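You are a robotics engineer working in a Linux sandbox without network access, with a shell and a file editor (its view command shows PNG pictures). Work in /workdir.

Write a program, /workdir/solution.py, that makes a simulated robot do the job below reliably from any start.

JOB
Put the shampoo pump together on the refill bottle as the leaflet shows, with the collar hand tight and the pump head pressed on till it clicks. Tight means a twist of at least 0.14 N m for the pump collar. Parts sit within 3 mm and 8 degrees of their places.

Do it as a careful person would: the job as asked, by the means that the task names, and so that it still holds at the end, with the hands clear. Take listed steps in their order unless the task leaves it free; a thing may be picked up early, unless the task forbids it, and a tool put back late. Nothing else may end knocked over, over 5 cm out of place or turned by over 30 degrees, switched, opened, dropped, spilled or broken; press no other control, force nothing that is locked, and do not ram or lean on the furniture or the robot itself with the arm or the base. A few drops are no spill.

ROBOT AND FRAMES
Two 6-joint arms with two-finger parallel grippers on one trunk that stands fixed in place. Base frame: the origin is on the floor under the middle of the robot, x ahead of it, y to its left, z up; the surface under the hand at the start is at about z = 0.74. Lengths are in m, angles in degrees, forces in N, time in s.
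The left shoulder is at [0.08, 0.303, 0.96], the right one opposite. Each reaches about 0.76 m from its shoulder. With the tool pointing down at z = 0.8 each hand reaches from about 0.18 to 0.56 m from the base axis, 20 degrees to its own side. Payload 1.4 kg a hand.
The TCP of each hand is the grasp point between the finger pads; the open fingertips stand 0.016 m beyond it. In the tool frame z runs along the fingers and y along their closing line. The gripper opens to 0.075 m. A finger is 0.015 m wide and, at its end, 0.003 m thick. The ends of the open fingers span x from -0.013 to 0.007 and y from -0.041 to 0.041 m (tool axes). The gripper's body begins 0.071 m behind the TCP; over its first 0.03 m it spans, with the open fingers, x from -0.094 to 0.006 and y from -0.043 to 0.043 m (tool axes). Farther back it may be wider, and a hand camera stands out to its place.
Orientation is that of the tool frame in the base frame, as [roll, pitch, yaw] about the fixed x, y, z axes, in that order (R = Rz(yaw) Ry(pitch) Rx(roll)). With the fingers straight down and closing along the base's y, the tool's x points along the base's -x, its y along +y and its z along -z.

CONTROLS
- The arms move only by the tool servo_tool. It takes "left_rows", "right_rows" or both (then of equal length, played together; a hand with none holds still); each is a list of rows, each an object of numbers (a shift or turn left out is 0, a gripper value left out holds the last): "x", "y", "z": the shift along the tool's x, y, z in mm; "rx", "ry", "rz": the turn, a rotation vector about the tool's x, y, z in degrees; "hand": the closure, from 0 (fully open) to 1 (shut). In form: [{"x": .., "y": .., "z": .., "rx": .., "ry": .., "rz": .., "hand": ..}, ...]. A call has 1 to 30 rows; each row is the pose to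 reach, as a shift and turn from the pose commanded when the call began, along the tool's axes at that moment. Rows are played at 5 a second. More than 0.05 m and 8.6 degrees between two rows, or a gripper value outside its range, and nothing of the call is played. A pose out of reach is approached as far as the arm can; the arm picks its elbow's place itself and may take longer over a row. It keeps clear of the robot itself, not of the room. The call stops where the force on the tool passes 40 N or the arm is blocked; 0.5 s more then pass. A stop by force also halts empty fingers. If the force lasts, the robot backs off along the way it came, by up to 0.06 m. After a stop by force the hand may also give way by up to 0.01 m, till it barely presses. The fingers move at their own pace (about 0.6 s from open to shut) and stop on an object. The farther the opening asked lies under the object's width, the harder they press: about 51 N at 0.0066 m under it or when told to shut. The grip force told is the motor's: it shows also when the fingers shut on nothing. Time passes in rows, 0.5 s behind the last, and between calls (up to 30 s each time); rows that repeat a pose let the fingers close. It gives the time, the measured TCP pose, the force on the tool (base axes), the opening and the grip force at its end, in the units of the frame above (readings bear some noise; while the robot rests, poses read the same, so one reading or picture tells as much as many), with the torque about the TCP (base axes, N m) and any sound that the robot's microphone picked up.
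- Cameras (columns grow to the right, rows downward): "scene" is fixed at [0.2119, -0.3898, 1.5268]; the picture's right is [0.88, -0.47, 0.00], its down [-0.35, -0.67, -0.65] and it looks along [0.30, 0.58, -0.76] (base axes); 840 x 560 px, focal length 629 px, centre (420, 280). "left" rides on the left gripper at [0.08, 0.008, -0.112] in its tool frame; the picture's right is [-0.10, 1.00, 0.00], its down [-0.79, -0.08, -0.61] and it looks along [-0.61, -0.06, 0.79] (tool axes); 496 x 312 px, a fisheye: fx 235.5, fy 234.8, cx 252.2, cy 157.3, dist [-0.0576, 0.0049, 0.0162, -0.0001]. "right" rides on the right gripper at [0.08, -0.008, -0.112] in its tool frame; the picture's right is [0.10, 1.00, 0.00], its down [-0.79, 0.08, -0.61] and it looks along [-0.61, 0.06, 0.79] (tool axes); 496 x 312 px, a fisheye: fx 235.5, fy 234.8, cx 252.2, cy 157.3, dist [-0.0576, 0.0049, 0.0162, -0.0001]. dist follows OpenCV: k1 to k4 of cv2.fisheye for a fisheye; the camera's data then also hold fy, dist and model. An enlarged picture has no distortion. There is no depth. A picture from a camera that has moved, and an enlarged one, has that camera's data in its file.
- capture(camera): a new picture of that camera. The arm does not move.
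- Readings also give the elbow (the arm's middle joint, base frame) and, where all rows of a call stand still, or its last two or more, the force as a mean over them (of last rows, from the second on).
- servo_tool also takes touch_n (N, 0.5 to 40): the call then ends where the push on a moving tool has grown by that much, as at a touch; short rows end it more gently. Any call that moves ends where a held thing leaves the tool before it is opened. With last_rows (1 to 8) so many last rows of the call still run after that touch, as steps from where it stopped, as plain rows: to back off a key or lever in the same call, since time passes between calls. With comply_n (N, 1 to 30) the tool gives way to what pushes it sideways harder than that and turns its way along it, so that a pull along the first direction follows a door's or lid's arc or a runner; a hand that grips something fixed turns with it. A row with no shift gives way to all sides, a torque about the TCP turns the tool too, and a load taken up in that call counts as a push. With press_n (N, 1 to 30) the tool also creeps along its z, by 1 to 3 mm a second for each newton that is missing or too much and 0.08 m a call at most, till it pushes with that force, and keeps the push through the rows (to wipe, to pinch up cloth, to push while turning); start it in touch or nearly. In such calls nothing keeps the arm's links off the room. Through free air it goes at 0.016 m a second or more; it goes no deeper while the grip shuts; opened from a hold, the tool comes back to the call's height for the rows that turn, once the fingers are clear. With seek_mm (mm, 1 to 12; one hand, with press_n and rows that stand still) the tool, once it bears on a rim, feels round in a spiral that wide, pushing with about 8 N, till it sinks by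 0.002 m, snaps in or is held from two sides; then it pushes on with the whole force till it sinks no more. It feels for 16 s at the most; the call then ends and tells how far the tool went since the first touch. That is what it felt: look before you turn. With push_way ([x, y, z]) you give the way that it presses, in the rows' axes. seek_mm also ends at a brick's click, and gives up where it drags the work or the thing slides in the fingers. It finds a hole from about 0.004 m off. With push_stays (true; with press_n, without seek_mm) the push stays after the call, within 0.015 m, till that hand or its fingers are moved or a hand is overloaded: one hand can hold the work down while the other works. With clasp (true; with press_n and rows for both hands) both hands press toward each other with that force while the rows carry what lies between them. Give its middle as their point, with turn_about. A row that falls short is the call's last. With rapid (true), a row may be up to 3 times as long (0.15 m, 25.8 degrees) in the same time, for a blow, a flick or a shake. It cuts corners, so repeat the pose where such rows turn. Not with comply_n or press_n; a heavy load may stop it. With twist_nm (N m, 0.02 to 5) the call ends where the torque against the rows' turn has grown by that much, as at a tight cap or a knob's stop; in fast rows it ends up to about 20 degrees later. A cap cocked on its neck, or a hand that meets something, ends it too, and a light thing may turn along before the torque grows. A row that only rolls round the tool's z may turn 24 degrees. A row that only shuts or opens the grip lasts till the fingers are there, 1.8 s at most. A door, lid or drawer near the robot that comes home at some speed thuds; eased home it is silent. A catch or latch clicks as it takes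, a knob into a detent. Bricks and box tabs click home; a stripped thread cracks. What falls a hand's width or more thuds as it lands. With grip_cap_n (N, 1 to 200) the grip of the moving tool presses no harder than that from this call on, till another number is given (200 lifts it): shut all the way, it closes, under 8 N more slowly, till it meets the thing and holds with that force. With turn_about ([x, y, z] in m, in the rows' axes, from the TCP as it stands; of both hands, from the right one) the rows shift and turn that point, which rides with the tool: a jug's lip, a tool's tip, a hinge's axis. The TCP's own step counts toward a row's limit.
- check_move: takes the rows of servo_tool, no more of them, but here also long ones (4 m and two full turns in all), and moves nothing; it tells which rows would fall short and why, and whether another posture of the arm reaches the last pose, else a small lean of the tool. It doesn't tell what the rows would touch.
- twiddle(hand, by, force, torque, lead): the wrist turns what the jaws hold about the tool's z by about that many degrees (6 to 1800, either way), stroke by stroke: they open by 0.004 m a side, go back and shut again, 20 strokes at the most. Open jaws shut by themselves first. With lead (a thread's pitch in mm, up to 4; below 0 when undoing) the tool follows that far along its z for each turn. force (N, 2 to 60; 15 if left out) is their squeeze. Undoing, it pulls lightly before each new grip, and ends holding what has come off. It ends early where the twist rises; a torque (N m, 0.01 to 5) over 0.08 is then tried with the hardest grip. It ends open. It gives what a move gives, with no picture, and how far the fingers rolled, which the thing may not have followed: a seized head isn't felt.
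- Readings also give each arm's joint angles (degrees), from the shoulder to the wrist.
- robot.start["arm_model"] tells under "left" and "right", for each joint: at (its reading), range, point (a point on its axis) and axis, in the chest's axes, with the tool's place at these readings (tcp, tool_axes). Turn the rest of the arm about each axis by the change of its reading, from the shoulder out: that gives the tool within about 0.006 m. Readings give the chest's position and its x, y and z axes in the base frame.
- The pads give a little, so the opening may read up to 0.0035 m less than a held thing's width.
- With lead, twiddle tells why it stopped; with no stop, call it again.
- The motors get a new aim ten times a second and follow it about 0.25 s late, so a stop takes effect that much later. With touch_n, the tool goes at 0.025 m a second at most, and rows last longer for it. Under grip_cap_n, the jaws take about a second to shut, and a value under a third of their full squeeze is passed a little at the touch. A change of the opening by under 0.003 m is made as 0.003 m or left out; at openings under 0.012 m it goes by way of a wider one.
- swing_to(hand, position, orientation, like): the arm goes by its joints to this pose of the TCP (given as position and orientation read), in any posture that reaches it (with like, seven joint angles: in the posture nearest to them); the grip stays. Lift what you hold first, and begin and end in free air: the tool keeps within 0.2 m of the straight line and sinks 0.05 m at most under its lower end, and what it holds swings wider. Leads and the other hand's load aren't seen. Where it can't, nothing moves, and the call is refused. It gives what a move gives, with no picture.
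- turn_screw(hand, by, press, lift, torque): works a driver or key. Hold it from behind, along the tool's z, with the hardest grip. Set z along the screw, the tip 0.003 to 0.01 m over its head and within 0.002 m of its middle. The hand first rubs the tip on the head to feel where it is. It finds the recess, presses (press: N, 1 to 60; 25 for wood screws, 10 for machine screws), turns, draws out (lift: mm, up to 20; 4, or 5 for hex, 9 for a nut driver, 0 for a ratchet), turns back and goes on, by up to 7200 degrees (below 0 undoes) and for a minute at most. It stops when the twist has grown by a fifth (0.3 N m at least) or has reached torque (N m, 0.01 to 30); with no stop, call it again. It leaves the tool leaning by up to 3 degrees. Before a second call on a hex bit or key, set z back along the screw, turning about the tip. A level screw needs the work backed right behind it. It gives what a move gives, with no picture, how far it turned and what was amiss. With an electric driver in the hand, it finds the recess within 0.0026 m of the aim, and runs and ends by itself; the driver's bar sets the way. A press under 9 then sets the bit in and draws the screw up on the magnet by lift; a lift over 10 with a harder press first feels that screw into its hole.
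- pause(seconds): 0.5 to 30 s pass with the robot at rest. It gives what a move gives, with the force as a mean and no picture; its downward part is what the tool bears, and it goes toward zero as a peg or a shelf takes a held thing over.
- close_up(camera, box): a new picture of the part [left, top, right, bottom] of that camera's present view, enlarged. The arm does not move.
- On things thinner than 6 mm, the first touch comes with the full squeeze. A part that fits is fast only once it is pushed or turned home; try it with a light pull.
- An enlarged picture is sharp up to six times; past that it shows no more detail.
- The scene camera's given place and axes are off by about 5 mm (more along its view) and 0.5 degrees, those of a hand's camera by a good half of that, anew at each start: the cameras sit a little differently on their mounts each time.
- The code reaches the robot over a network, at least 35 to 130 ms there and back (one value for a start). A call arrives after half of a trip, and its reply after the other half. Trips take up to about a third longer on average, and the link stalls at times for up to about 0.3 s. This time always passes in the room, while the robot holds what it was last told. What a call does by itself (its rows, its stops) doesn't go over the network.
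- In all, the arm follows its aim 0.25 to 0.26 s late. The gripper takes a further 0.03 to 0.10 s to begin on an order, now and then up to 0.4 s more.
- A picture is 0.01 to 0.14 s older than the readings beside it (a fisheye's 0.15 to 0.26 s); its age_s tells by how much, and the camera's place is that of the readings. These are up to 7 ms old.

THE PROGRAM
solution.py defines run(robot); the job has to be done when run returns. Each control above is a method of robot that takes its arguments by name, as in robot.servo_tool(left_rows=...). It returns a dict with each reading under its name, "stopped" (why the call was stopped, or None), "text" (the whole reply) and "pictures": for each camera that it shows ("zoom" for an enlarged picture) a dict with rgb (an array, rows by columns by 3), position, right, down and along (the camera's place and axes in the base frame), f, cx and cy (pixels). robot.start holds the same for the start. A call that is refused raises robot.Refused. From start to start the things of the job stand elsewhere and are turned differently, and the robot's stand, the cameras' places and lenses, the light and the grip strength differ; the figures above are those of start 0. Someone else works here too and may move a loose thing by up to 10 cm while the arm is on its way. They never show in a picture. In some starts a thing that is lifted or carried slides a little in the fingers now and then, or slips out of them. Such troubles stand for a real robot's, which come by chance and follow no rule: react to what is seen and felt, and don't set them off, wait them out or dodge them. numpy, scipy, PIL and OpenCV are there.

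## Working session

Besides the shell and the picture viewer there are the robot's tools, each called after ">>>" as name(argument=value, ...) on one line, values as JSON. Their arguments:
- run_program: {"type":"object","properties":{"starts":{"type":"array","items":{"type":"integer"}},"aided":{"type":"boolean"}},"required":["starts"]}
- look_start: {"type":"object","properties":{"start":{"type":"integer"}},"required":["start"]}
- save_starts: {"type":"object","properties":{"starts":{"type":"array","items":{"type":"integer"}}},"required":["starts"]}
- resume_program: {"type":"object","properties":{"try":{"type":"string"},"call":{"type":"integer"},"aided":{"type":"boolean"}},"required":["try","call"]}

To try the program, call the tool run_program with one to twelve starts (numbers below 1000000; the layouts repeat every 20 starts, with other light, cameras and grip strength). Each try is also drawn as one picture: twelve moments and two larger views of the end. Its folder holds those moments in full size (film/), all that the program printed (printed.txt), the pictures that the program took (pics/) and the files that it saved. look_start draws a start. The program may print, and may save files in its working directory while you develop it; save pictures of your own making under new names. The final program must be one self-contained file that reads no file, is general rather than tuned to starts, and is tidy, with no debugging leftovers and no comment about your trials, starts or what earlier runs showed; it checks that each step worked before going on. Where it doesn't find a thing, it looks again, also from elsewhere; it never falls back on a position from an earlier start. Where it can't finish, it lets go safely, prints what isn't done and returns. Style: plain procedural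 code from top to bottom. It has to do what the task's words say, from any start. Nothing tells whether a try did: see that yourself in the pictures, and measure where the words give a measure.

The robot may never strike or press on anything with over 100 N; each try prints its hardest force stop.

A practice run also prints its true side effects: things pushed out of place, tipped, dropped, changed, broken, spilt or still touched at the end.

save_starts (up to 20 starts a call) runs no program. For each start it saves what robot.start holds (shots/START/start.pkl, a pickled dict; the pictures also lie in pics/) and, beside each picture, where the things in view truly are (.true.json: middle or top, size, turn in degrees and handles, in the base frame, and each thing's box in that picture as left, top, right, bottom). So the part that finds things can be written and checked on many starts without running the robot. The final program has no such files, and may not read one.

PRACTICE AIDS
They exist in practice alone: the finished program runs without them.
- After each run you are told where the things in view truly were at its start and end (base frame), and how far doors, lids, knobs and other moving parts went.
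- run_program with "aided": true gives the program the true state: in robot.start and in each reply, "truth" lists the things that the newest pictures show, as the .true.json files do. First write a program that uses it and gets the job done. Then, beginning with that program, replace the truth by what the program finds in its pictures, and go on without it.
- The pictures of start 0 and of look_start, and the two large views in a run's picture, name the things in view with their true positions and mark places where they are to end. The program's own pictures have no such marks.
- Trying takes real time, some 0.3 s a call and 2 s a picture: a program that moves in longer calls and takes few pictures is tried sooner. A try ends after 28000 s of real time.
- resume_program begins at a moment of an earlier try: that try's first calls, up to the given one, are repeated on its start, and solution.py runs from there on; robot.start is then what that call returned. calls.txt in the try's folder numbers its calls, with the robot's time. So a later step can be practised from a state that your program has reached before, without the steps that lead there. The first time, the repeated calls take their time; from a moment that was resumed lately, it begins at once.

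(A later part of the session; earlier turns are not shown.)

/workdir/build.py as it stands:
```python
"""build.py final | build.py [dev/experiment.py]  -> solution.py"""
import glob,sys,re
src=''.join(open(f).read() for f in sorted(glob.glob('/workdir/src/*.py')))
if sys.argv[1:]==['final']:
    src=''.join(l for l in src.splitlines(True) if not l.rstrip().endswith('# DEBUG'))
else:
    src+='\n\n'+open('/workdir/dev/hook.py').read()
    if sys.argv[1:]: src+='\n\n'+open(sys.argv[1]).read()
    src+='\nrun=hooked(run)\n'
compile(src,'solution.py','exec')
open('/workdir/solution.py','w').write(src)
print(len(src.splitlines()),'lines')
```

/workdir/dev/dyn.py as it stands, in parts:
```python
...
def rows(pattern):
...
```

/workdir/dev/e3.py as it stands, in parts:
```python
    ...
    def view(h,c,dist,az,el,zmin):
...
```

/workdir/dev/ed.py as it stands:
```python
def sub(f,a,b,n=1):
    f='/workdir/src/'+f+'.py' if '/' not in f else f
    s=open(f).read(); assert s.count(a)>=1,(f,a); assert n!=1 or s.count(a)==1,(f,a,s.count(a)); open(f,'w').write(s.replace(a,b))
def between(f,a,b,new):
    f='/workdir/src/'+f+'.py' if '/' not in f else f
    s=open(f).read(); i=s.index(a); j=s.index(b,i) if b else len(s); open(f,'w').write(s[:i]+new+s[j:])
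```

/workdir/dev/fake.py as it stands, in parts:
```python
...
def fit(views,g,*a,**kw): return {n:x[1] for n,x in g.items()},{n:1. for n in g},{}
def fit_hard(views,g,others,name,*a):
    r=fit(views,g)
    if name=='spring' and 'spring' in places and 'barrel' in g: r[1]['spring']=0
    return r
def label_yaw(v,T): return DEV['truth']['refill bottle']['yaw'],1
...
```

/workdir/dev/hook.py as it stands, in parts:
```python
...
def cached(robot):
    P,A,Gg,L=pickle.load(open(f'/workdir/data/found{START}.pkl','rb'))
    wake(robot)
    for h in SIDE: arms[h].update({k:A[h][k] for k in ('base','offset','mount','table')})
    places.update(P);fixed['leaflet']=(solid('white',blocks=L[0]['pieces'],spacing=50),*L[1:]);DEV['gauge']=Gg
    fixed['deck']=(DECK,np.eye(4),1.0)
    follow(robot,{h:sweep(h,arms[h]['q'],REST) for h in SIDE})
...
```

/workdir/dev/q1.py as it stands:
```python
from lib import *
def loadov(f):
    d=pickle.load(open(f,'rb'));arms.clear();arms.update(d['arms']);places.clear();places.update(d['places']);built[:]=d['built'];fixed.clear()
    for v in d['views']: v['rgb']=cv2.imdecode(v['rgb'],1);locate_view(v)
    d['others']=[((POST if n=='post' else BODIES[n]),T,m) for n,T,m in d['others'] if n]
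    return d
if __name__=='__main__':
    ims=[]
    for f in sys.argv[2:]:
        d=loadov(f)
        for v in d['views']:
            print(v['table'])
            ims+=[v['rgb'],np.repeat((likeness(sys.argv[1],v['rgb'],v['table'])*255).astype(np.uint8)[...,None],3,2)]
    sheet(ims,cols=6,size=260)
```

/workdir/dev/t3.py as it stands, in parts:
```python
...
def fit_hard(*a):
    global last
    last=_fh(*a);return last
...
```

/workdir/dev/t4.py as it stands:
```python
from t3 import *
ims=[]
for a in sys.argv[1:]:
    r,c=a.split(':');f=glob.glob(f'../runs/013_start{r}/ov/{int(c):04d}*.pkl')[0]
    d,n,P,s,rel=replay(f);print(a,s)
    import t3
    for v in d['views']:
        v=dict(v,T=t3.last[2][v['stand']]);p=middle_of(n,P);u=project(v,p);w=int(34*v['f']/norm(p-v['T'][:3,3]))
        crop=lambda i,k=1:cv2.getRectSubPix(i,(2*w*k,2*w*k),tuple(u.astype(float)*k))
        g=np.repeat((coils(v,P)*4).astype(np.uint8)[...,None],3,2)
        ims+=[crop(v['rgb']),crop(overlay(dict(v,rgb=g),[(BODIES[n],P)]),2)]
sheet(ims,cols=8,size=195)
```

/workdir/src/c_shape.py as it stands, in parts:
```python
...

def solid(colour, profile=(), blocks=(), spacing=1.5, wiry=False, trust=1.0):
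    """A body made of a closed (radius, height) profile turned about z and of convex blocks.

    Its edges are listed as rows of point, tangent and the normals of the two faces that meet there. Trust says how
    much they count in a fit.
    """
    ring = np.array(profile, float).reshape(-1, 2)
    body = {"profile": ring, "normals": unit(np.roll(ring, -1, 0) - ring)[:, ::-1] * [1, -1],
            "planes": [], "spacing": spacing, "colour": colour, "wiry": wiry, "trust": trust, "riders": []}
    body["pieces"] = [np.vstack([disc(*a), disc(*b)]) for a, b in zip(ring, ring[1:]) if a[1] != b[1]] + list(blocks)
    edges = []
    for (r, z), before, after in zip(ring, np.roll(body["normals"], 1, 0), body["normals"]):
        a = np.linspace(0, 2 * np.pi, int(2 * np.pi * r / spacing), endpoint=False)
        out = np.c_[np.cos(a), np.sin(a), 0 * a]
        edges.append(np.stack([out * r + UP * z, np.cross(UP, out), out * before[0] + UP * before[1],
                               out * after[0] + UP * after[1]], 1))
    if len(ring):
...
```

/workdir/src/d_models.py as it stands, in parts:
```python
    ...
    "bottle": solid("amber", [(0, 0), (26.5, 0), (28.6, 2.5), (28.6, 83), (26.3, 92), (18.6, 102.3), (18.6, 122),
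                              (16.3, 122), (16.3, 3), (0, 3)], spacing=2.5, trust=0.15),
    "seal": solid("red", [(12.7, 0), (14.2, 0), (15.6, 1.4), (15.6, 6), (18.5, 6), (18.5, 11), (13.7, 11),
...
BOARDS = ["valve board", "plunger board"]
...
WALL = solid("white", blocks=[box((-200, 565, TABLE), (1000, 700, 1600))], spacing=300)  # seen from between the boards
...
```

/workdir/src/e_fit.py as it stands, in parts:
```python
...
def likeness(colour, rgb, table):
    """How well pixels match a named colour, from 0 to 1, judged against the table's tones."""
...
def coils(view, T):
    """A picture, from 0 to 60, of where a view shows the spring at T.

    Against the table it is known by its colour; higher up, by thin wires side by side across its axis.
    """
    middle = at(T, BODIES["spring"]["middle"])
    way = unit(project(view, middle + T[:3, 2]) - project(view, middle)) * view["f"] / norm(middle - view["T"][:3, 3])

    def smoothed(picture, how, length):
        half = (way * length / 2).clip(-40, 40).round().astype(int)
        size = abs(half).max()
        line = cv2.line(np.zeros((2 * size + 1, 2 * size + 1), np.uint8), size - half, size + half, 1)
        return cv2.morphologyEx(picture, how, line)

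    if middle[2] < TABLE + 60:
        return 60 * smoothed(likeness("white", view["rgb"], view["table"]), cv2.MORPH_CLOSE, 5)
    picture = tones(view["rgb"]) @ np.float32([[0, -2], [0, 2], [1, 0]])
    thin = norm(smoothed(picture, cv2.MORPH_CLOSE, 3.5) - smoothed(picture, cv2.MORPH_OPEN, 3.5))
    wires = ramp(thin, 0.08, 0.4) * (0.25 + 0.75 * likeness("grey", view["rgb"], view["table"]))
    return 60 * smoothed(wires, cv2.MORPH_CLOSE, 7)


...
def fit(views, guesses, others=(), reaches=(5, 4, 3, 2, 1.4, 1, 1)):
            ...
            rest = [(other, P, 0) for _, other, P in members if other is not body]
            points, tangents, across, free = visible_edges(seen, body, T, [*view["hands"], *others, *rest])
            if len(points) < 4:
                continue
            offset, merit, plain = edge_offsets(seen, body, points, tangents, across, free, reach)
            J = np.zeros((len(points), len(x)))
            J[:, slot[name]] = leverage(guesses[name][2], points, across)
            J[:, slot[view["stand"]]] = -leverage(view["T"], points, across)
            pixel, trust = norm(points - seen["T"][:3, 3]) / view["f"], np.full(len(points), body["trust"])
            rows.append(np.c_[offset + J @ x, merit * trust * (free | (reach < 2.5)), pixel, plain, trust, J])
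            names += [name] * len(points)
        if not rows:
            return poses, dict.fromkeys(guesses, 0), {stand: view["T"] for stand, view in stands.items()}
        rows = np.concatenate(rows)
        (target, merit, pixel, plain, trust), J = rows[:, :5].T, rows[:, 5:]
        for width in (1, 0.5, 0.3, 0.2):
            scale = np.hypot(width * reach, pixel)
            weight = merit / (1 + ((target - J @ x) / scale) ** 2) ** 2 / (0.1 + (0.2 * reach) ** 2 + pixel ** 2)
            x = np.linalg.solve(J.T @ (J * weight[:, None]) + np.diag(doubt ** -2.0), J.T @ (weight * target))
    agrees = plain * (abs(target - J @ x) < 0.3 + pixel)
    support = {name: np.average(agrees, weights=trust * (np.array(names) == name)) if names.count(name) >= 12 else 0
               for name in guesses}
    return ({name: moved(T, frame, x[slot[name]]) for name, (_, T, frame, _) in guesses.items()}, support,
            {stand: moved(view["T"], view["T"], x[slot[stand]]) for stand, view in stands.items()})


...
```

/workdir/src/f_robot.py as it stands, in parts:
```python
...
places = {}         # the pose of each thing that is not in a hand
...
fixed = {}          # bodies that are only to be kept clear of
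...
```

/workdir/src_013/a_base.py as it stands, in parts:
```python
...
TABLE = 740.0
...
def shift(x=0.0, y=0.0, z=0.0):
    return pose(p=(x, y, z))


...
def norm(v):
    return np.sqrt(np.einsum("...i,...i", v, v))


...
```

```bash
cd /workdir && PYTHONPATH=dev python3 - <<'EOF'
from ed import *
sub('e_fit',"    Against the table it is known by its colour; higher up, by thin wires side by side across its axis.","    It is known by thin wires side by side across its axis, and against the table also by its colour.")
sub('e_fit','''    if middle[2] < TABLE + 60:
        return 60 * smoothed(likeness("white", view["rgb"], view["table"]), cv2.MORPH_CLOSE, 5)
''','')
sub('e_fit','''    return 60 * smoothed(wires''','''    if middle[2] < TABLE + 60:
        wires = np.maximum(wires, likeness("white", view["rgb"], view["table"]))
    return 60 * smoothed(wires''')
sub('e_fit',"< 0.3 + pixel)","< 0.3 / np.sqrt(trust) + pixel)")
EOF
cd dev; export OMP_NUM_THREADS=1
(timeout 500 python3 t3.py '../runs/013_start*/ov/*fit_spring.pkl'; S=5 timeout 400 python3 t3.py '../runs/013_start*/ov/*fit_seal_b*.pkl') > /tmp/a.txt 2>&1 & (S=2 timeout 250 python3 t3.py '../runs/013_start*/ov/*fit_bottle.pkl') > /tmp/b.txt 2>&1; wait; cat /tmp/a.txt /tmp/b.txt | cut -c1-170; python3 t4.py 3:269 3:271 8:188 8:190 7:240 6:197 13:187 11:183
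```

```text
11:0181_fit_spring {spring: 0.88} old 0.94 err [-2.03 -3.47 -0.9 ] old [-2.13 -3.54 -0.9 ] tilt 1 old 1 true 0
11:0183_fit_spring {spring: 0.82} old 0.82 err [-2.   -3.19 -1.19] old [-2.03 -3.26 -1.12] tilt 1 old 1 true 0
13:0187_fit_spring {spring: 0.77} old 0.95 err [-1.15 -2.88 -0.5 ] old [-1.23 -2.81 -0.53] tilt 1 old 1 true 0
13:0189_fit_spring {spring: 0.80} old 0.86 err [-1.15 -2.69 -0.85] old [-1.19 -2.83 -0.68] tilt 2 old 2 true 0
3:0269_fit_spring {spring: 0.38} old 0.49 err [ 1.73  2.7  -3.5 ] old [ 1.65  2.59 -3.5 ] tilt 90 old 90 true 90
3:0271_fit_spring {spring: 0.35} old 0.54 err [ 1.66  1.32 -3.71] old [ 1.32  0.74 -3.82] tilt 90 old 90 true 90
6:0195_fit_spring {spring: 0.74} old 0.74 err [ 1.55 -0.91 -1.98] old [ 1.54 -0.87 -1.97] tilt 0 old 0 true 0
6:0197_fit_spring {spring: 0.67} old 0.69 err [-1.85 -2.01 -2.24] old [-1.91 -2.01 -2.25] tilt 0 old 0 true 0
7:0240_fit_spring {spring: 0.48} old 0.69 err [-6.34  4.3  10.37] old [-10.27   2.31  10.17] tilt 44 old 43 true 90
7:0242_fit_spring {spring: 0} old 0.00 err [-10.27   2.3   10.17] old [-10.27   2.31  10.17] tilt 43 old 43 true 90
7:0263_fit_spring {spring: 0} old 0.00 err [-0.54 -1.41 -0.87] old [-0.54 -1.41 -0.87] tilt 89 old 89 true 90
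7:0283_fit_spring {spring: 0} old 0.00 err [ 0.35 -0.93 -3.26] old [ 0.35 -0.93 -3.26] tilt 89 old 89 true 90
7:0303_fit_spring {spring: 0} old 0.00 err [ 0.58 -0.75 -3.32] old [ 0.58 -0.75 -3.32] tilt 90 old 90 true 90
7:0323_fit_spring {spring: 0} old 0.00 err [ 0.48 -0.88 -3.22] old [ 0.48 -0.88 -3.22] tilt 89 old 89 true 90
8:0188_fit_spring {spring: 0.61} old 0.58 err [ 3.64 -1.57 -2.19] old [ 4.98 -1.26 -2.7 ] tilt 88 old 90 true 90
8:0190_fit_spring {spring: 0.62} old 0.62 err [ 8.86 -3.47 -3.74] old [ 6.57 -2.41 -2.32] tilt 93 old 90 true 90
1:0109_fit_seal_bottle 2 {bottle: 0.85, seal: 0.82} old {seal: 0.84, bottle: 0.71} err [-0.4  0.5  0.1] tilt 3 true 2 z 131 t 0.1
1:0126_fit_seal_bottle 2 {bottle: 0.82, seal: 0.91} old {seal: 0.87, bottle: 0.53} err [-1.3 -0.5  1. ] tilt 0 true 1 z 119 t 0.2
1:0143_fit_seal_bottle 2 {bottle: 0.84, seal: 0.79} old {seal: 0.81, bottle: 0.73} err [0.3 0.8 0.5] tilt 0 true 0 z 130 t 0.2
1:0177_fit_seal_bottle 2 {bottle: 0.85, seal: 0.82} old {seal: 0.84, bottle: 0.71} err [0.4 0.2 0.2] tilt 0 true 0 z 130 t 0.2
11:0112_fit_seal_bottle 2 {bottle: 0.78, seal: 0.80} old {seal: 0.85, bottle: 0.60} err [-0.7  0.3 -0.5] tilt 0 true 0 z 118 t 0.2
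13:0122_fit_seal_bottle 2 {bottle: 0.64, seal: 0.92} old {seal: 0.94, bottle: 0.52} err [-0.2 -1.   0.8] tilt 1 true 0 z 117 t 0.1
3:0123_fit_seal_bottle 2 {bottle: 0.75, seal: 0.88} old {seal: 0.89, bottle: 0.65} err [ 0.1 -0.3  0.7] tilt 0 true 1 z 130 t 0.2
3:0141_fit_seal_bottle 2 {bottle: 0.79, seal: 0.85} old {seal: 0.87, bottle: 0.58} err [ 0.1 -0.6  1. ] tilt 0 true 1 z 127 t 0.2
3:0175_fit_seal_bottle 2 {bottle: 0.71, seal: 0.86} old {seal: 0.88, bottle: 0.66} err [-0.6 -2.9  0.6] tilt 1 true 2 z 133 t 0.3
4:0115_fit_seal_bottle 2 {bottle: 0.86, seal: 0.84} old {seal: 0.85, bottle: 0.70} err [ 0.5  0.4 -0. ] tilt 1 true 1 z 131 t 0.2
4:0131_fit_seal_bottle 2 {bottle: 0.83, seal: 0.91} old {seal: 0.92, bottle: 0.61} err [-0.5 -0.9 -0.7] tilt 8 true 8 z 118 t 0.1
6:0121_fit_seal_bottle 2 {bottle: 0.65, seal: 0.87} old {seal: 0.91, bottle: 0.55} err [ 0.2 -0.4  0.6] tilt 0 true 0 z 117 t 0.1
7:0162_fit_seal_bottle 2 {bottle: 0.76, seal: 0.91} old {seal: 0.92, bottle: 0.59} err [-0.5  0.3 -0.5] tilt 0 true 1 z 117 t 0.3
8:0121_fit_seal_bottle 2 {bottle: 0.83, seal: 0.95} old {seal: 0.95, bottle: 0.71} err [-1.  -0.9  0.1] tilt 1 true 1 z 118 t 0.2
0:0006_fit_bottle {bottle: 0.78} old 0.73 err [ 0.05 -3.53  0.42] old [ 0.09 -3.96  0.35] tilt 0 old 0 true 0
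0:0015_fit_bottle {bottle: 0.75} old 0.52 err [-1.52 -4.64  0.08] old [-1.42 -4.48  0.52] tilt 0 old 0 true 0
0:0047_fit_bottle {bottle: 0.90} old 0.71 err [-3.85  2.33 -0.28] old [-2.39  1.09 -0.08] tilt 0 old 0 true 0
1:0089_fit_bottle {bottle: 0.96} old 0.84 err [-2.14  0.13 -0.46] old [-2.32  0.07  0.05] tilt 0 old 0 true 0
10:0006_fit_bottle {bottle: 0.76} old 0.65 err [-0.77 -3.05 -0.53] old [-0.98 -3.38 -0.62] tilt 0 old 0 true 0
11:0087_fit_bottle {bottle: 0.94} old 0.80 err [-3.02  0.31  0.02] old [-3.11  0.29 -0.06] tilt 0 old 0 true 0
11:0096_fit_bottle {bottle: 0.96} old 0.86 err [-2.11 -2.32  0.14] old [-2.05 -2.43  0.18] tilt 0 old 0 true 0
13:0089_fit_bottle {bottle: 0.77} old 0.67 err [-0.14 -4.81 -0.89] old [-0.23 -4.64 -0.38] tilt 0 old 0 true 0
16:0006_fit_bottle {bottle: 0.23} old 0.60 err [ 0.31 -1.54 -2.15] old [ 0.38 -6.21 -0.61] tilt 0 old 0 true 0
16:0015_fit_bottle {bottle: 0.87} old 0.80 err [-0.71 -3.94  0.12] old [-0.81 -3.9   0.82] tilt 0 old 0 true 0
16:0048_fit_bottle {bottle: 0.68} old 0.63 err [-2.48  3.02  0.27] old [-4.16  3.78 -0.4 ] tilt 0 old 0 true 0
3:0089_fit_bottle {bottle: 0.73} old 0.63 err [ 1.02 -0.96 -0.33] old [ 0.62 -0.79  0.73] tilt 0 old 0 true 0
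4:0087_fit_bottle {bottle: 0.91} old 0.72 err [-0.02 -2.25 -1.83] old [-0.34 -2.42 -2.03] tilt 0 old 0 true 0
4:0096_fit_bottle {bottle: 0.89} old 0.71 err [ 0.44 -1.03 -0.04] old [ 0.49 -0.93 -0.47] tilt 0 old 0 true 0
6:0089_fit_bottle {bottle: 0.76} old 0.62 err [-1.54 -4.58 -1.26] old [-1.68 -4.67 -1.58] tilt 0 old 0 true 0
7:0087_fit_bottle {bottle: 0.76} old 0.68 err [ 0.08 -3.76 -0.97] old [ 0.08 -3.93 -0.8 ] tilt 0 old 0 true 0
7:0096_fit_bottle {bottle: 0.70} old 0.58 err [-1.17 -2.79 -0.04] old [-1.14 -2.77  0.13] tilt 0 old 0 true 0
8:0089_fit_bottle {bottle: 0.79} old 0.73 err [-0.66 -3.85 -0.05] old [-0.77 -3.86 -0.08] tilt 0 old 0 true 0
9:0006_fit_bottle {bottle: 0.83} old 0.68 err [-1.24  0.75 -0.77] old [-1.38  0.86 -0.71] tilt 0 old 0 true 0
9:0015_fit_bottle {bottle: 0.83} old 0.73 err [-1.44 -1.4   0.02] old [-1.4  -1.45  0.32] tilt 0 old 0 true 0
9:0049_fit_bottle {bottle: 0.75} old 0.57 err [-4.01 -4.62  1.48] old [-2.5  -4.73  2.54] tilt 0 old 0 true 0
3:269 {'spring': np.float64(0.38430082876431315)}
3:271 {'spring': np.float64(0.35395123891751556)}
8:188 {'spring': np.float64(0.6105145666371571)}
8:190 {'spring': np.float64(0.61964476098999)}
7:240 {'spring': np.float64(0.477173866594539)}
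6:197 {'spring': np.float64(0.6656622238326491)}
13:187 {'spring': np.float64(0.7698923215270043)}
11:183 {'spring': np.float64(0.8153846153846154)}
```

View /workdir/pics/v.png

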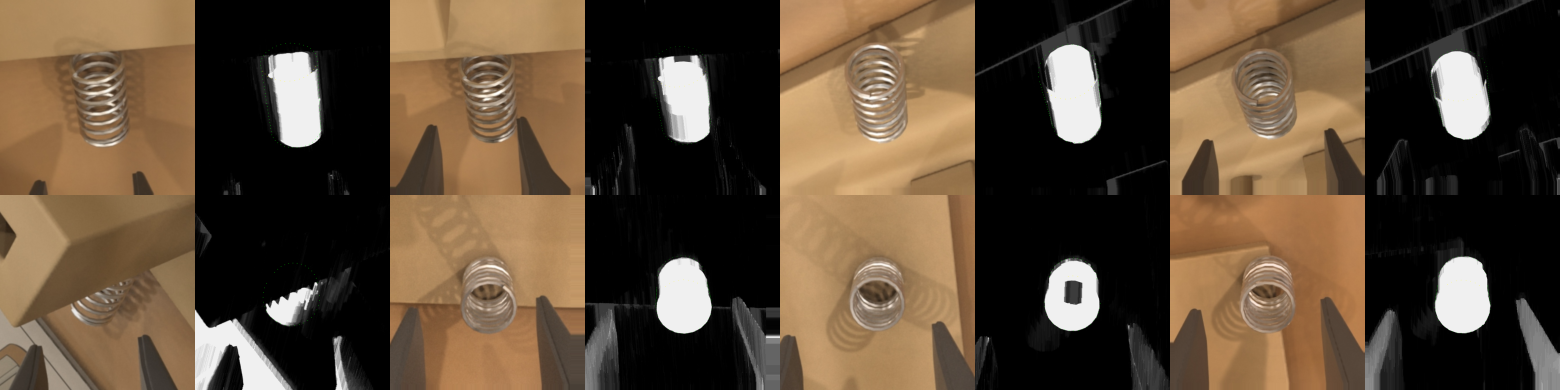

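```bash
cd /workdir && PYTHONPATH=dev python3 - <<'EOF'
from ed import *
sub('c_shape','wiry=False, trust=1.0','wiry=False, slop=0.3')
sub('c_shape','''Trust says how
    much they count in a fit.''','''Slop says how
    far the edges in a picture may lie from them.''')
sub('c_shape','"trust": trust','"slop": slop')
sub('d_models','trust=0.15','slop=0.8')
sub('e_fit','''            pixel, trust = norm(points - seen["T"][:3, 3]) / view["f"], np.full(len(points), body["trust"])
            rows.append(np.c_[offset + J @ x, merit * trust * (free | (reach < 2.5)), pixel, plain, trust, J])''','''            pixel, slop = norm(points - seen["T"][:3, 3]) / view["f"], np.full(len(points), body["slop"])
            rows.append(np.c_[offset + J @ x, merit * (free | (reach < 2.5)), pixel, plain, slop, J])''')
sub('e_fit','plain, trust), J','plain, slop), J')
sub('e_fit','''** 2 / (0.1 + (0.2 * reach) ** 2 + pixel ** 2)''','''** 2 / (slop ** 2 + pixel ** 2 + reach ** 2 / 25)''')
sub('e_fit',"< 0.3 / np.sqrt(trust) + pixel)","< slop + pixel)")
sub('e_fit',"weights=trust * (np.array(names) == name))","weights=(np.array(names) == name) / slop)")
sub('dev/fake.py','''def fit_hard(views,g,others,name,*a):
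    r=fit(views,g)
    if name=='spring' and 'spring' in places and 'barrel' in g: r[1]['spring']=0
    return r''','''def fit_hard(views,g,others,name,*a):
    r=fit(views,g)
    if 'spring' in g and 'spring' in places and 'bottle' in g: r[1]['spring']=0
    return r[0],r[1],{v['stand']:v['T'] for v in views}''')
sub('dev/hook.py',"""    fixed['deck']=""","""    fixed['wall']=(WALL,shift(y=np.mean([places[b][1,3] for b in BOARDS])),1.0)
    fixed['deck']=""")
EOF
python3 build.py; cd dev; export OMP_NUM_THREADS=1
(S=2 timeout 250 python3 t3.py '../runs/013_start*/ov/*fit_bottle.pkl' | grep '^16'; S=5 timeout 400 python3 t3.py '../runs/013_start*/ov/*fit_seal_b*.pkl'; S=2 timeout 200 python3 t3.py '../runs/013_start*/ov/*fit_collar_*.pkl') > /tmp/a.txt 2>&1 & for k in 0 1 4 7; do python3 fake.py $k; grep -h "PROBLEM\|watch" /tmp/fake_start$k/log.txt; done; wait; cut -c1-190 /tmp/a.txt | head -70
```

```text
2290 lines
The pump is assembled.
0 sim 632.9000000000002 calls 457 pics 154 cpu 22.502395763
26 48s watch True 9 [ 19.81 -13.14 155.78 -16.65  56.94 -11.54] -0.80
51 86s watch True 5 [ 4.92 43.04 81.12 72.58 29.79  4.67] 0.74
78 134s watch True 5 [  5.05   6.15 136.47  12.68  23.9  -99.84] 0.89
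102 183s watch True 5 [  3.19  31.38  99.9   54.48  20.96 -35.59] 0.85
127 223s watch True 10 [  6.57  27.86  95.05  65.61  27.33 -87.19] -0.99
152 259s watch True 13 [ 24.08 -18.97 152.83 -13.96  55.51 -12.65] 0.91
400 587s watch True 14 [ 10.74  40.59 110.69  29.48   8.43  93.54] 0.47
The pump is assembled.
1 sim 622.2000000000004 calls 454 pics 154 cpu 17.359947931
26 50s watch True 10 [ 1.22 52.17 89.17 81.58 17.74 89.55] -0.74
52 89s watch True 20 [12.73 44.28 84.46 50.55 25.13 16.51] -0.86
77 133s watch True 7 [   6.01    5.18  137.07    9.03   19.32 -103.  ] 0.94
100 174s watch True 9 [ 21.68 -18.88 154.31 -14.34  53.49 -13.81] -0.87
125 213s watch True 13 [  4.    29.34 102.3   50.03  20.07 -38.45] 0.98
150 250s watch True 9 [ 21.48 -18.06 154.36 -13.31  57.1  -15.47] 0.86
397 577s watch True 9 [  4.    26.08  98.29  57.26  20.07 -38.44] 0.83
The pump is assembled.
4 sim 618.000000000002 calls 434 pics 149 cpu 28.055313954
26 48s watch True 4 [ -2.28  37.47 143.98 -59.61   8.16  64.01] 0.53
64 120s watch True 3 [  8.25  27.25  97.4   57.37  24.36 -88.24] -0.92
90 172s watch True 8 [  2.04  30.84 100.48  53.34  17.48 -43.55] 0.79
113 210s watch True 14 [ 18.26 -20.35 154.75 -12.76  51.9  -16.68] -0.88
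138 245s watch True 12 [  4.77  29.73 100.95  47.67  18.15 -35.87] 0.97
163 281s watch True 12 [ 41.72 -25.49 154.67  -9.04  93.23  60.06] 0.51
378 574s watch True 11 [ 67.1  -19.06 143.05   0.36 129.87  30.68] 0.96
The pump is assembled.
7 sim 652.5000000000006 calls 467 pics 157 cpu 30.173180588
26 45s watch True 10 [ 19.5  -16.87 156.83 -16.54  55.07 -10.06] -0.83
64 114s watch True 5 [  7.7   28.49  96.16  61.99  25.08 -90.  ] -0.95
90 163s watch True 7 [   4.15    5.85  134.89   16.46   21.97 -102.58] 0.91
114 211s watch True 9 [ 12.14  22.51  90.06  65.66  38.13 -76.2 ] 0.94
140 252s watch True 14 [  4.33  30.2  100.75  51.86  18.59 -37.44] 0.99
165 287s watch True 10 [ 20.66 -17.36 148.48  -4.23  59.04  38.11] 0.66
410 604s watch True 32 [ 44.96 -23.   133.39  17.74  92.65   9.66] 0.77
16:0006_fit_bottle {bottle: 0.66} old 0.60 err [ 0.21 -5.17 -2.19] old [ 0.38 -6.21 -0.61] tilt 0 old 0 true 0
16:0015_fit_bottle {bottle: 0.86} old 0.80 err [-0.74 -3.82  0.24] old [-0.81 -3.9   0.82] tilt 0 old 0 true 0
16:0048_fit_bottle {bottle: 0.68} old 0.63 err [-2.48  3.04  0.29] old [-4.16  3.78 -0.4 ] tilt 0 old 0 true 0
1:0109_fit_seal_bottle 2 {bottle: 0.85, seal: 0.82} old {seal: 0.84, bottle: 0.71} err [-0.3  0.5  0.1] tilt 3 true 2 z 131 t 0.1
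1:0126_fit_seal_bottle 2 {bottle: 0.77, seal: 0.88} old {seal: 0.87, bottle: 0.53} err [-0.7 -0.2  1.5] tilt 0 true 1 z 119 t 0.2
1:0143_fit_seal_bottle 2 {bottle: 0.84, seal: 0.79} old {seal: 0.81, bottle: 0.73} err [0.3 0.8 0.5] tilt 0 true 0 z 130 t 0.1
1:0177_fit_seal_bottle 2 {bottle: 0.86, seal: 0.82} old {seal: 0.84, bottle: 0.71} err [0.3 0.1 0.2] tilt 0 true 0 z 130 t 0.2
11:0112_fit_seal_bottle 2 {bottle: 0.79, seal: 0.80} old {seal: 0.85, bottle: 0.60} err [-0.7  0.3 -0.6] tilt 0 true 0 z 118 t 0.2
13:0122_fit_seal_bottle 2 {bottle: 0.71, seal: 0.93} old {seal: 0.94, bottle: 0.52} err [-0.3 -1.2  0.7] tilt 1 true 0 z 117 t 0.2
3:0123_fit_seal_bottle 2 {bottle: 0.75, seal: 0.88} old {seal: 0.89, bottle: 0.65} err [ 0.1 -0.3  0.7] tilt 0 true 1 z 130 t 0.2
3:0141_fit_seal_bottle 2 {bottle: 0.78, seal: 0.85} old {seal: 0.87, bottle: 0.58} err [ 0.1 -0.5  0.9] tilt 0 true 1 z 127 t 0.2
3:0175_fit_seal_bottle 2 {bottle: 0.77, seal: 0.87} old {seal: 0.88, bottle: 0.66} err [ 0.4 -0.5  0.5] tilt 1 true 2 z 133 t 0.1
4:0115_fit_seal_bottle 2 {bottle: 0.87, seal: 0.84} old {seal: 0.85, bottle: 0.70} err [ 0.6  0.4 -0. ] tilt 1 true 1 z 131 t 0.1
4:0131_fit_seal_bottle 2 {bottle: 0.82, seal: 0.91} old {seal: 0.92, bottle: 0.61} err [-0.4 -0.5 -0.2] tilt 8 true 8 z 118 t 0.1
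6:0121_fit_seal_bottle 2 {bottle: 0.67, seal: 0.88} old {seal: 0.91, bottle: 0.55} err [ 0.2 -0.   0.2] tilt 1 true 0 z 117 t 0.1
7:0162_fit_seal_bottle 2 {bottle: 0.75, seal: 0.91} old {seal: 0.92, bottle: 0.59} err [-0.5  0.4 -0.7] tilt 0 true 1 z 117 t 0.2
8:0121_fit_seal_bottle 2 {bottle: 0.84, seal: 0.95} old {seal: 0.95, bottle: 0.71} err [-0.9 -0.9  0.1] tilt 1 true 1 z 118 t 0.1
0:0029_fit_collar_bottle 2 {bottle: 0.75, collar: 0.71} old {collar: 0.71, bottle: 0.70} err [ 0.  -0.   0.2] tilt 0 true 1 z 131 t 0.1
0:0039_fit_collar_bottle 2 {bottle: 0.68, collar: 0.74} old {collar: 0.74, bottle: 0.58} err [ 1.4 -0.7  1.1] tilt 1 true 0 z 118 t 0.1
0:0057_fit_collar_bottle 2 {bottle: 0.61, collar: 0.75} old {collar: 0.76, bottle: 0.52} err [ 1.  -0.4  0.8] tilt 1 true 0 z 118 t 0.2
0:0077_fit_collar_bottle 2 {bottle: 0.69, collar: 0.70} old {collar: 0.71, bottle: 0.61} err [ 0.7 -0.6  0.7] tilt 1 true 0 z 117 t 0.2
0:0097_fit_collar_bottle 2 {bottle: 0.71, collar: 0.70} old {collar: 0.73, bottle: 0.62} err [-0.4  0.3  0.6] tilt 1 true 1 z 116 t 0.2
0:0117_fit_collar_bottle 2 {bottle: 0.65, collar: 0.75} old {collar: 0.75, bottle: 0.53} err [ 0.2 -0.3  0.3] tilt 1 true 0 z 115 t 0.2
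0:0137_fit_collar_bottle 2 {bottle: 0.73, collar: 0.72} old {collar: 0.72, bottle: 0.56} err [0.6 0.6 0.1] tilt 1 true 0 z 113 t 0.2
0:0157_fit_collar_bottle 2 {bottle: 0.67, collar: 0.73} old {collar: 0.75, bottle: 0.48} err [0.7 0.1 0.1] tilt 1 true 1 z 112 t 0.2
0:0177_fit_collar_bottle 2 {bottle: 0.69, collar: 0.71} old {collar: 0.72, bottle: 0.58} err [0.4 0.4 1. ] tilt 1 true 0 z 111 t 0.2
0:0197_fit_collar_bottle 2 {bottle: 0.68, collar: 0.72} old {collar: 0.75, bottle: 0.51} err [ 0.4 -0.7  0.8] tilt 1 true 1 z 110 t 0.2
0:0233_fit_collar_bottle 2 {bottle: 0.63, collar: 0.74} old {collar: 0.73, bottle: 0.55} err [ 0.6 -0.7  0.8] tilt 1 true 1 z 109 t 0.2
0:0270_fit_collar_bottle 2 {bottle: 0.64, collar: 0.75} old {collar: 0.76, bottle: 0.39} err [ 0.9 -0.3  1.2] tilt 0 true 2 z 109 t 0.2
0:0304_fit_collar_bottle 2 {bottle: 0.50, collar: 0.73} old {collar: 0.73, bottle: 0.39} err [1.7 0.3 1.6] tilt 2 true 3 z 110 t 2.3
0:0340_fit_collar_bottle 2 {bottle: 0.53, collar: 0.70} old {collar: 0.67, bottle: 0.36} err [ 1.5 -0.6  1.9] tilt 3 true 5 z 110 t 2.3
0:0374_fit_collar_bottle 2 {bottle: 0.60, collar: 0.63} old {collar: 0.65, bottle: 0.41} err [1.6 0.1 1.6] tilt 3 true 5 z 110 t 0.2
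0:0410_fit_collar_bottle 2 {bottle: 0.56, collar: 0.66} old {collar: 0.66, bottle: 0.40} err [ 0.9 -0.4  2. ] tilt 4 true 5 z 110 t 2.3
0:0442_fit_collar_bottle 2 {bottle: 0.59, collar: 0.63} old {collar: 0.59, bottle: 0.46} err [ 1.5 -0.1  2.5] tilt 5 true 6 z 111 t 0.2
0:0476_fit_collar_bottle 2 {bottle: 0.53, collar: 0.67} old {collar: 0.66, bottle: 0.43} err [1.6 0.1 4.1] tilt 6 true 7 z 111 t 2.3
0:0510_fit_collar_bottle 2 {bottle: 0.53, collar: 0.70} old {collar: 0.69, bottle: 0.38} err [ 2.  -0.5  2.9] tilt 7 true 8 z 111 t 2.4
11:0377_fit_collar_barrel 2 {bottle: 0.70, piston: 0.85, collar: 0.77} old {collar: 0.77, barrel: 0.73} err [-0.9  1.  -0.2] tilt 1 true 0 z 187 t 0.3
11:0383_fit_collar_barrel 2 {bottle: 0.78, piston: 0.80, collar: 0.78} old {collar: 0.81, barrel: 0.83} err [-0.4  1.1 -0.6] tilt 1 true 1 z 151 t 0.3
11:0390_fit_collar_barrel 2 {bottle: 0.75, piston: 0.62, collar: 0.77} old {collar: 0.83, barrel: 0.35} err [ 0.4 -1.2 -0.2] tilt 0 true 0 z 117 t 0.3
11:0410_fit_collar_barrel 2 {bottle: 0.74, piston: 0.72, collar: 0.80} old {collar: 0.79, barrel: 0.76} err [-1.3 -1.3  0.1] tilt 0 true 0 z 186 t 0.3
11:0416_fit_collar_barrel 2 {bottle: 0.71, piston: 0.50, collar: 0.75} old {collar: 0.75, barrel: 0.66} err [-0.7 -0.9  0.3] tilt 0 true 0 z 151 t 0.3
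11:0425_fit_collar_barrel 2 {bottle: 0.70, piston: 0.11, collar: 0.79} old {collar: 0.81, barrel: 0.71} err [-1.1 -1.4 -0.2] tilt 3 true 3 z 140 t 0.3
11:0431_fit_collar_barrel 2 {bottle: 0.67, piston: 0.35, collar: 0.78} old {collar: 0.77, barrel: 0.69} err [-1.7 -1.  -0.5] tilt 0 true 0 z 153 t 0.3
11:0439_fit_collar_barrel 2 {bottle: 0.69, piston: 0.12, collar: 0.83} old {collar: 0.83, barrel: 0.72} err [-1.9 -1.5 -0.1] tilt 4 true 4 z 140 t 0.3
11:0448_fit_collar_barrel 2 {bottle: 0.67, piston: 0.46, collar: 0.76} old {collar: 0.79, barrel: 0.74} err [ 2.   0.7 -0. ] tilt 0 true 1 z 150 t 0.3
11:0455_fit_collar_barrel 2 {bottle: 0.72, piston: 0.04, collar: 0.81} old {collar: 0.83, barrel: 0.69} err [ 1.4  0.8 -0.1] tilt 3 true 4 z 140 t 0.3
11:0462_fit_collar_barrel 2 {bottle: 0.59, piston: 0.29, collar: 0.78} old {collar: 0.79, barrel: 0.64} err [ 1.6  1.1 -0.4] tilt 0 true 0 z 153 t 0.3
11:0469_fit_collar_barrel 2 {bottle: 0.68, piston: 0.10, collar: 0.80} old {collar: 0.81, barrel: 0.69} err [1.3 0.5 0.1] tilt 4 true 4 z 140 t 0.3
11:0479_fit_collar_barrel 2 {bottle: 0.61, piston: 0.31, collar: 0.78} old {collar: 0.77, barrel: 0.64} err [ 1.9  0.9 -0.4] tilt 1 true 1 z 152 t 0.3
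11:0500_fit_collar_barrel 2 {bottle: 0.68, piston: 0.15, collar: 0.82} old {collar: 0.83, barrel: 0.72} err [ 1.3  0.3 -0.2] tilt 0 true 0 z 185 t 0.3
11:0507_fit_collar_barrel 2 {bottle: 0.54, piston: 0.32, collar: 0.79} old {collar: 0.76, barrel: 0.59} err [ 1.9  1.4 -0. ] tilt 0 true 0 z 152 t 4.2
11:0515_fit_collar_barrel 2 {bottle: 0.65, piston: 0.35, collar: 0.78} old {collar: 0.78, barrel: 0.69} err [1.9 1.  0.3] tilt 0 true 0 z 152 t 0.3
11:0521_fit_collar_barrel 2 {bottle: 0.68, piston: 0.34, collar: 0.78} old {collar: 0.79, barrel: 0.77} err [ 1.9  0.4 -0.2] tilt 3 true 3 z 151 t 0.3
11:0530_fit_collar_barrel 2 {bottle: 0.68, piston: 0.10, collar: 0.80} old {collar: 0.81, barrel: 0.73} err [ 1.   0.9 -0.1] tilt 3 true 3 z 140 t 0.3
11:0538_fit_collar_barrel 2 {bottle: 0.66, piston: 0.29, collar: 0.78} old {collar: 0.79, barrel: 0.71} err [ 1.3  0.  -0.3] tilt 0 true 0 z 153 t 0.3
11:0544_fit_collar_barrel 2 {bottle: 0.66, piston: 0.38, collar: 0.77} old {collar: 0.78, barrel: 0.73} err [ 1.6  0.6 -0.3] tilt 3 true 3 z 150 t 0.3
11:0552_fit_collar_barrel 2 {bottle: 0.77, piston: 0.06, collar: 0.82} old {collar: 0.82, barrel: 0.70} err [ 1.2 -0.2 -0.2] tilt 3 true 3 z 140 t 0.3
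11:0561_fit_collar_barrel 2 {bottle: 0.65, piston: 0.38, collar: 0.80} old {collar: 0.78, barrel: 0.70} err [1.4 0.3 0.1] tilt 0 true 0 z 151 t 0.3
11:0582_fit_collar_barrel 2 {bottle: 0.70, piston: 0.14, collar: 0.81} old {collar: 0.79, barrel: 0.70} err [ 0.2  0.8 -0.4] tilt 0 true 0 z 183 t 0.3
11:0588_fit_collar_barrel 2 {bottle: 0.67, piston: 0.27, collar: 0.79} old {collar: 0.82, barrel: 0.75} err [ 2.2  1.2 -0.5] tilt 1 true 1 z 154 t 0.3
11:0597_fit_collar_barrel 2 {bottle: 0.70, piston: 0.10, collar: 0.82} old {collar: 0.82, barrel: 0.75} err [ 1.5  1.  -0.1] tilt 4 true 4 z 140 t 0.3
11:0606_fit_collar_barrel 2 {bottle: 0.63, piston: 0.38, collar: 0.79} old {collar: 0.78, barrel: 0.67} err [ 1.2  0.6 -0.3] tilt 0 true 0 z 152 t 0.3
11:0612_fit_collar_barrel 2 {bottle: 0.67, piston: 0, collar: 0.78} old {collar: 0.79, barrel: 0.72} err [ 1.4  1.3 -0.5] tilt 3 true 2 z 148 t 0.3
11:0620_fit_collar_barrel 2 {bottle: 0.55, piston: 0.14, collar: 0.83} old {collar: 0.84, barrel: 0.50} err [-3.4 -2.8 -1.3] tilt 5 true 5 z 139 t 4.5
11:0627_fit_collar_barrel 2 {bottle: 0.71, piston: 0.41, collar: 0.77} old {collar: 0.79, barrel: 0.67} err [-1.4 -0.5  0.1] tilt 0 true 0 z 150 t 0.3
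11:0633_fit_collar_barrel 2 {bottle: 0.70, piston: 0.32, collar: 0.81} old {collar: 0.82, barrel: 0.75} err [-1.6 -0.3  0. ] tilt 4 true 3 z 151 t 0.3
11:0645_fit_collar_barrel 2 {bottle: 0.69, piston: 0.33, collar: 0.82} old {collar: 0.78, barrel: 0.68} err [0.9 0.5 0.2] tilt 0 true 0 z 152 t 0.3
11:0666_fit_collar_barrel 2 {bottle: 0.72, piston: 0.16, collar: 0.82} old {collar: 0.83, barrel: 0.72} err [ 0.8  0.4 -0.6] tilt 0 true 0 z 185 t 0.3
11:0672_fit_collar_barrel 2 {bottle: 0.61, piston: 0.28, collar: 0.77} old {collar: 0.78, barrel: 0.69} err [ 3.1  0.6 -0. ] tilt 1 true 1 z 152 t 0.3
11:0681_fit_collar_barrel 2 {bottle: 0.76, piston: 0.06, collar: 0.81} old {collar: 0.82, barrel: 0.71} err [ 1.4  0.3 -0.3] tilt 3 true 3 z 140 t 0.3
```

```bash
cd /workdir && python3 build.py
```

```text
2290 lines
```

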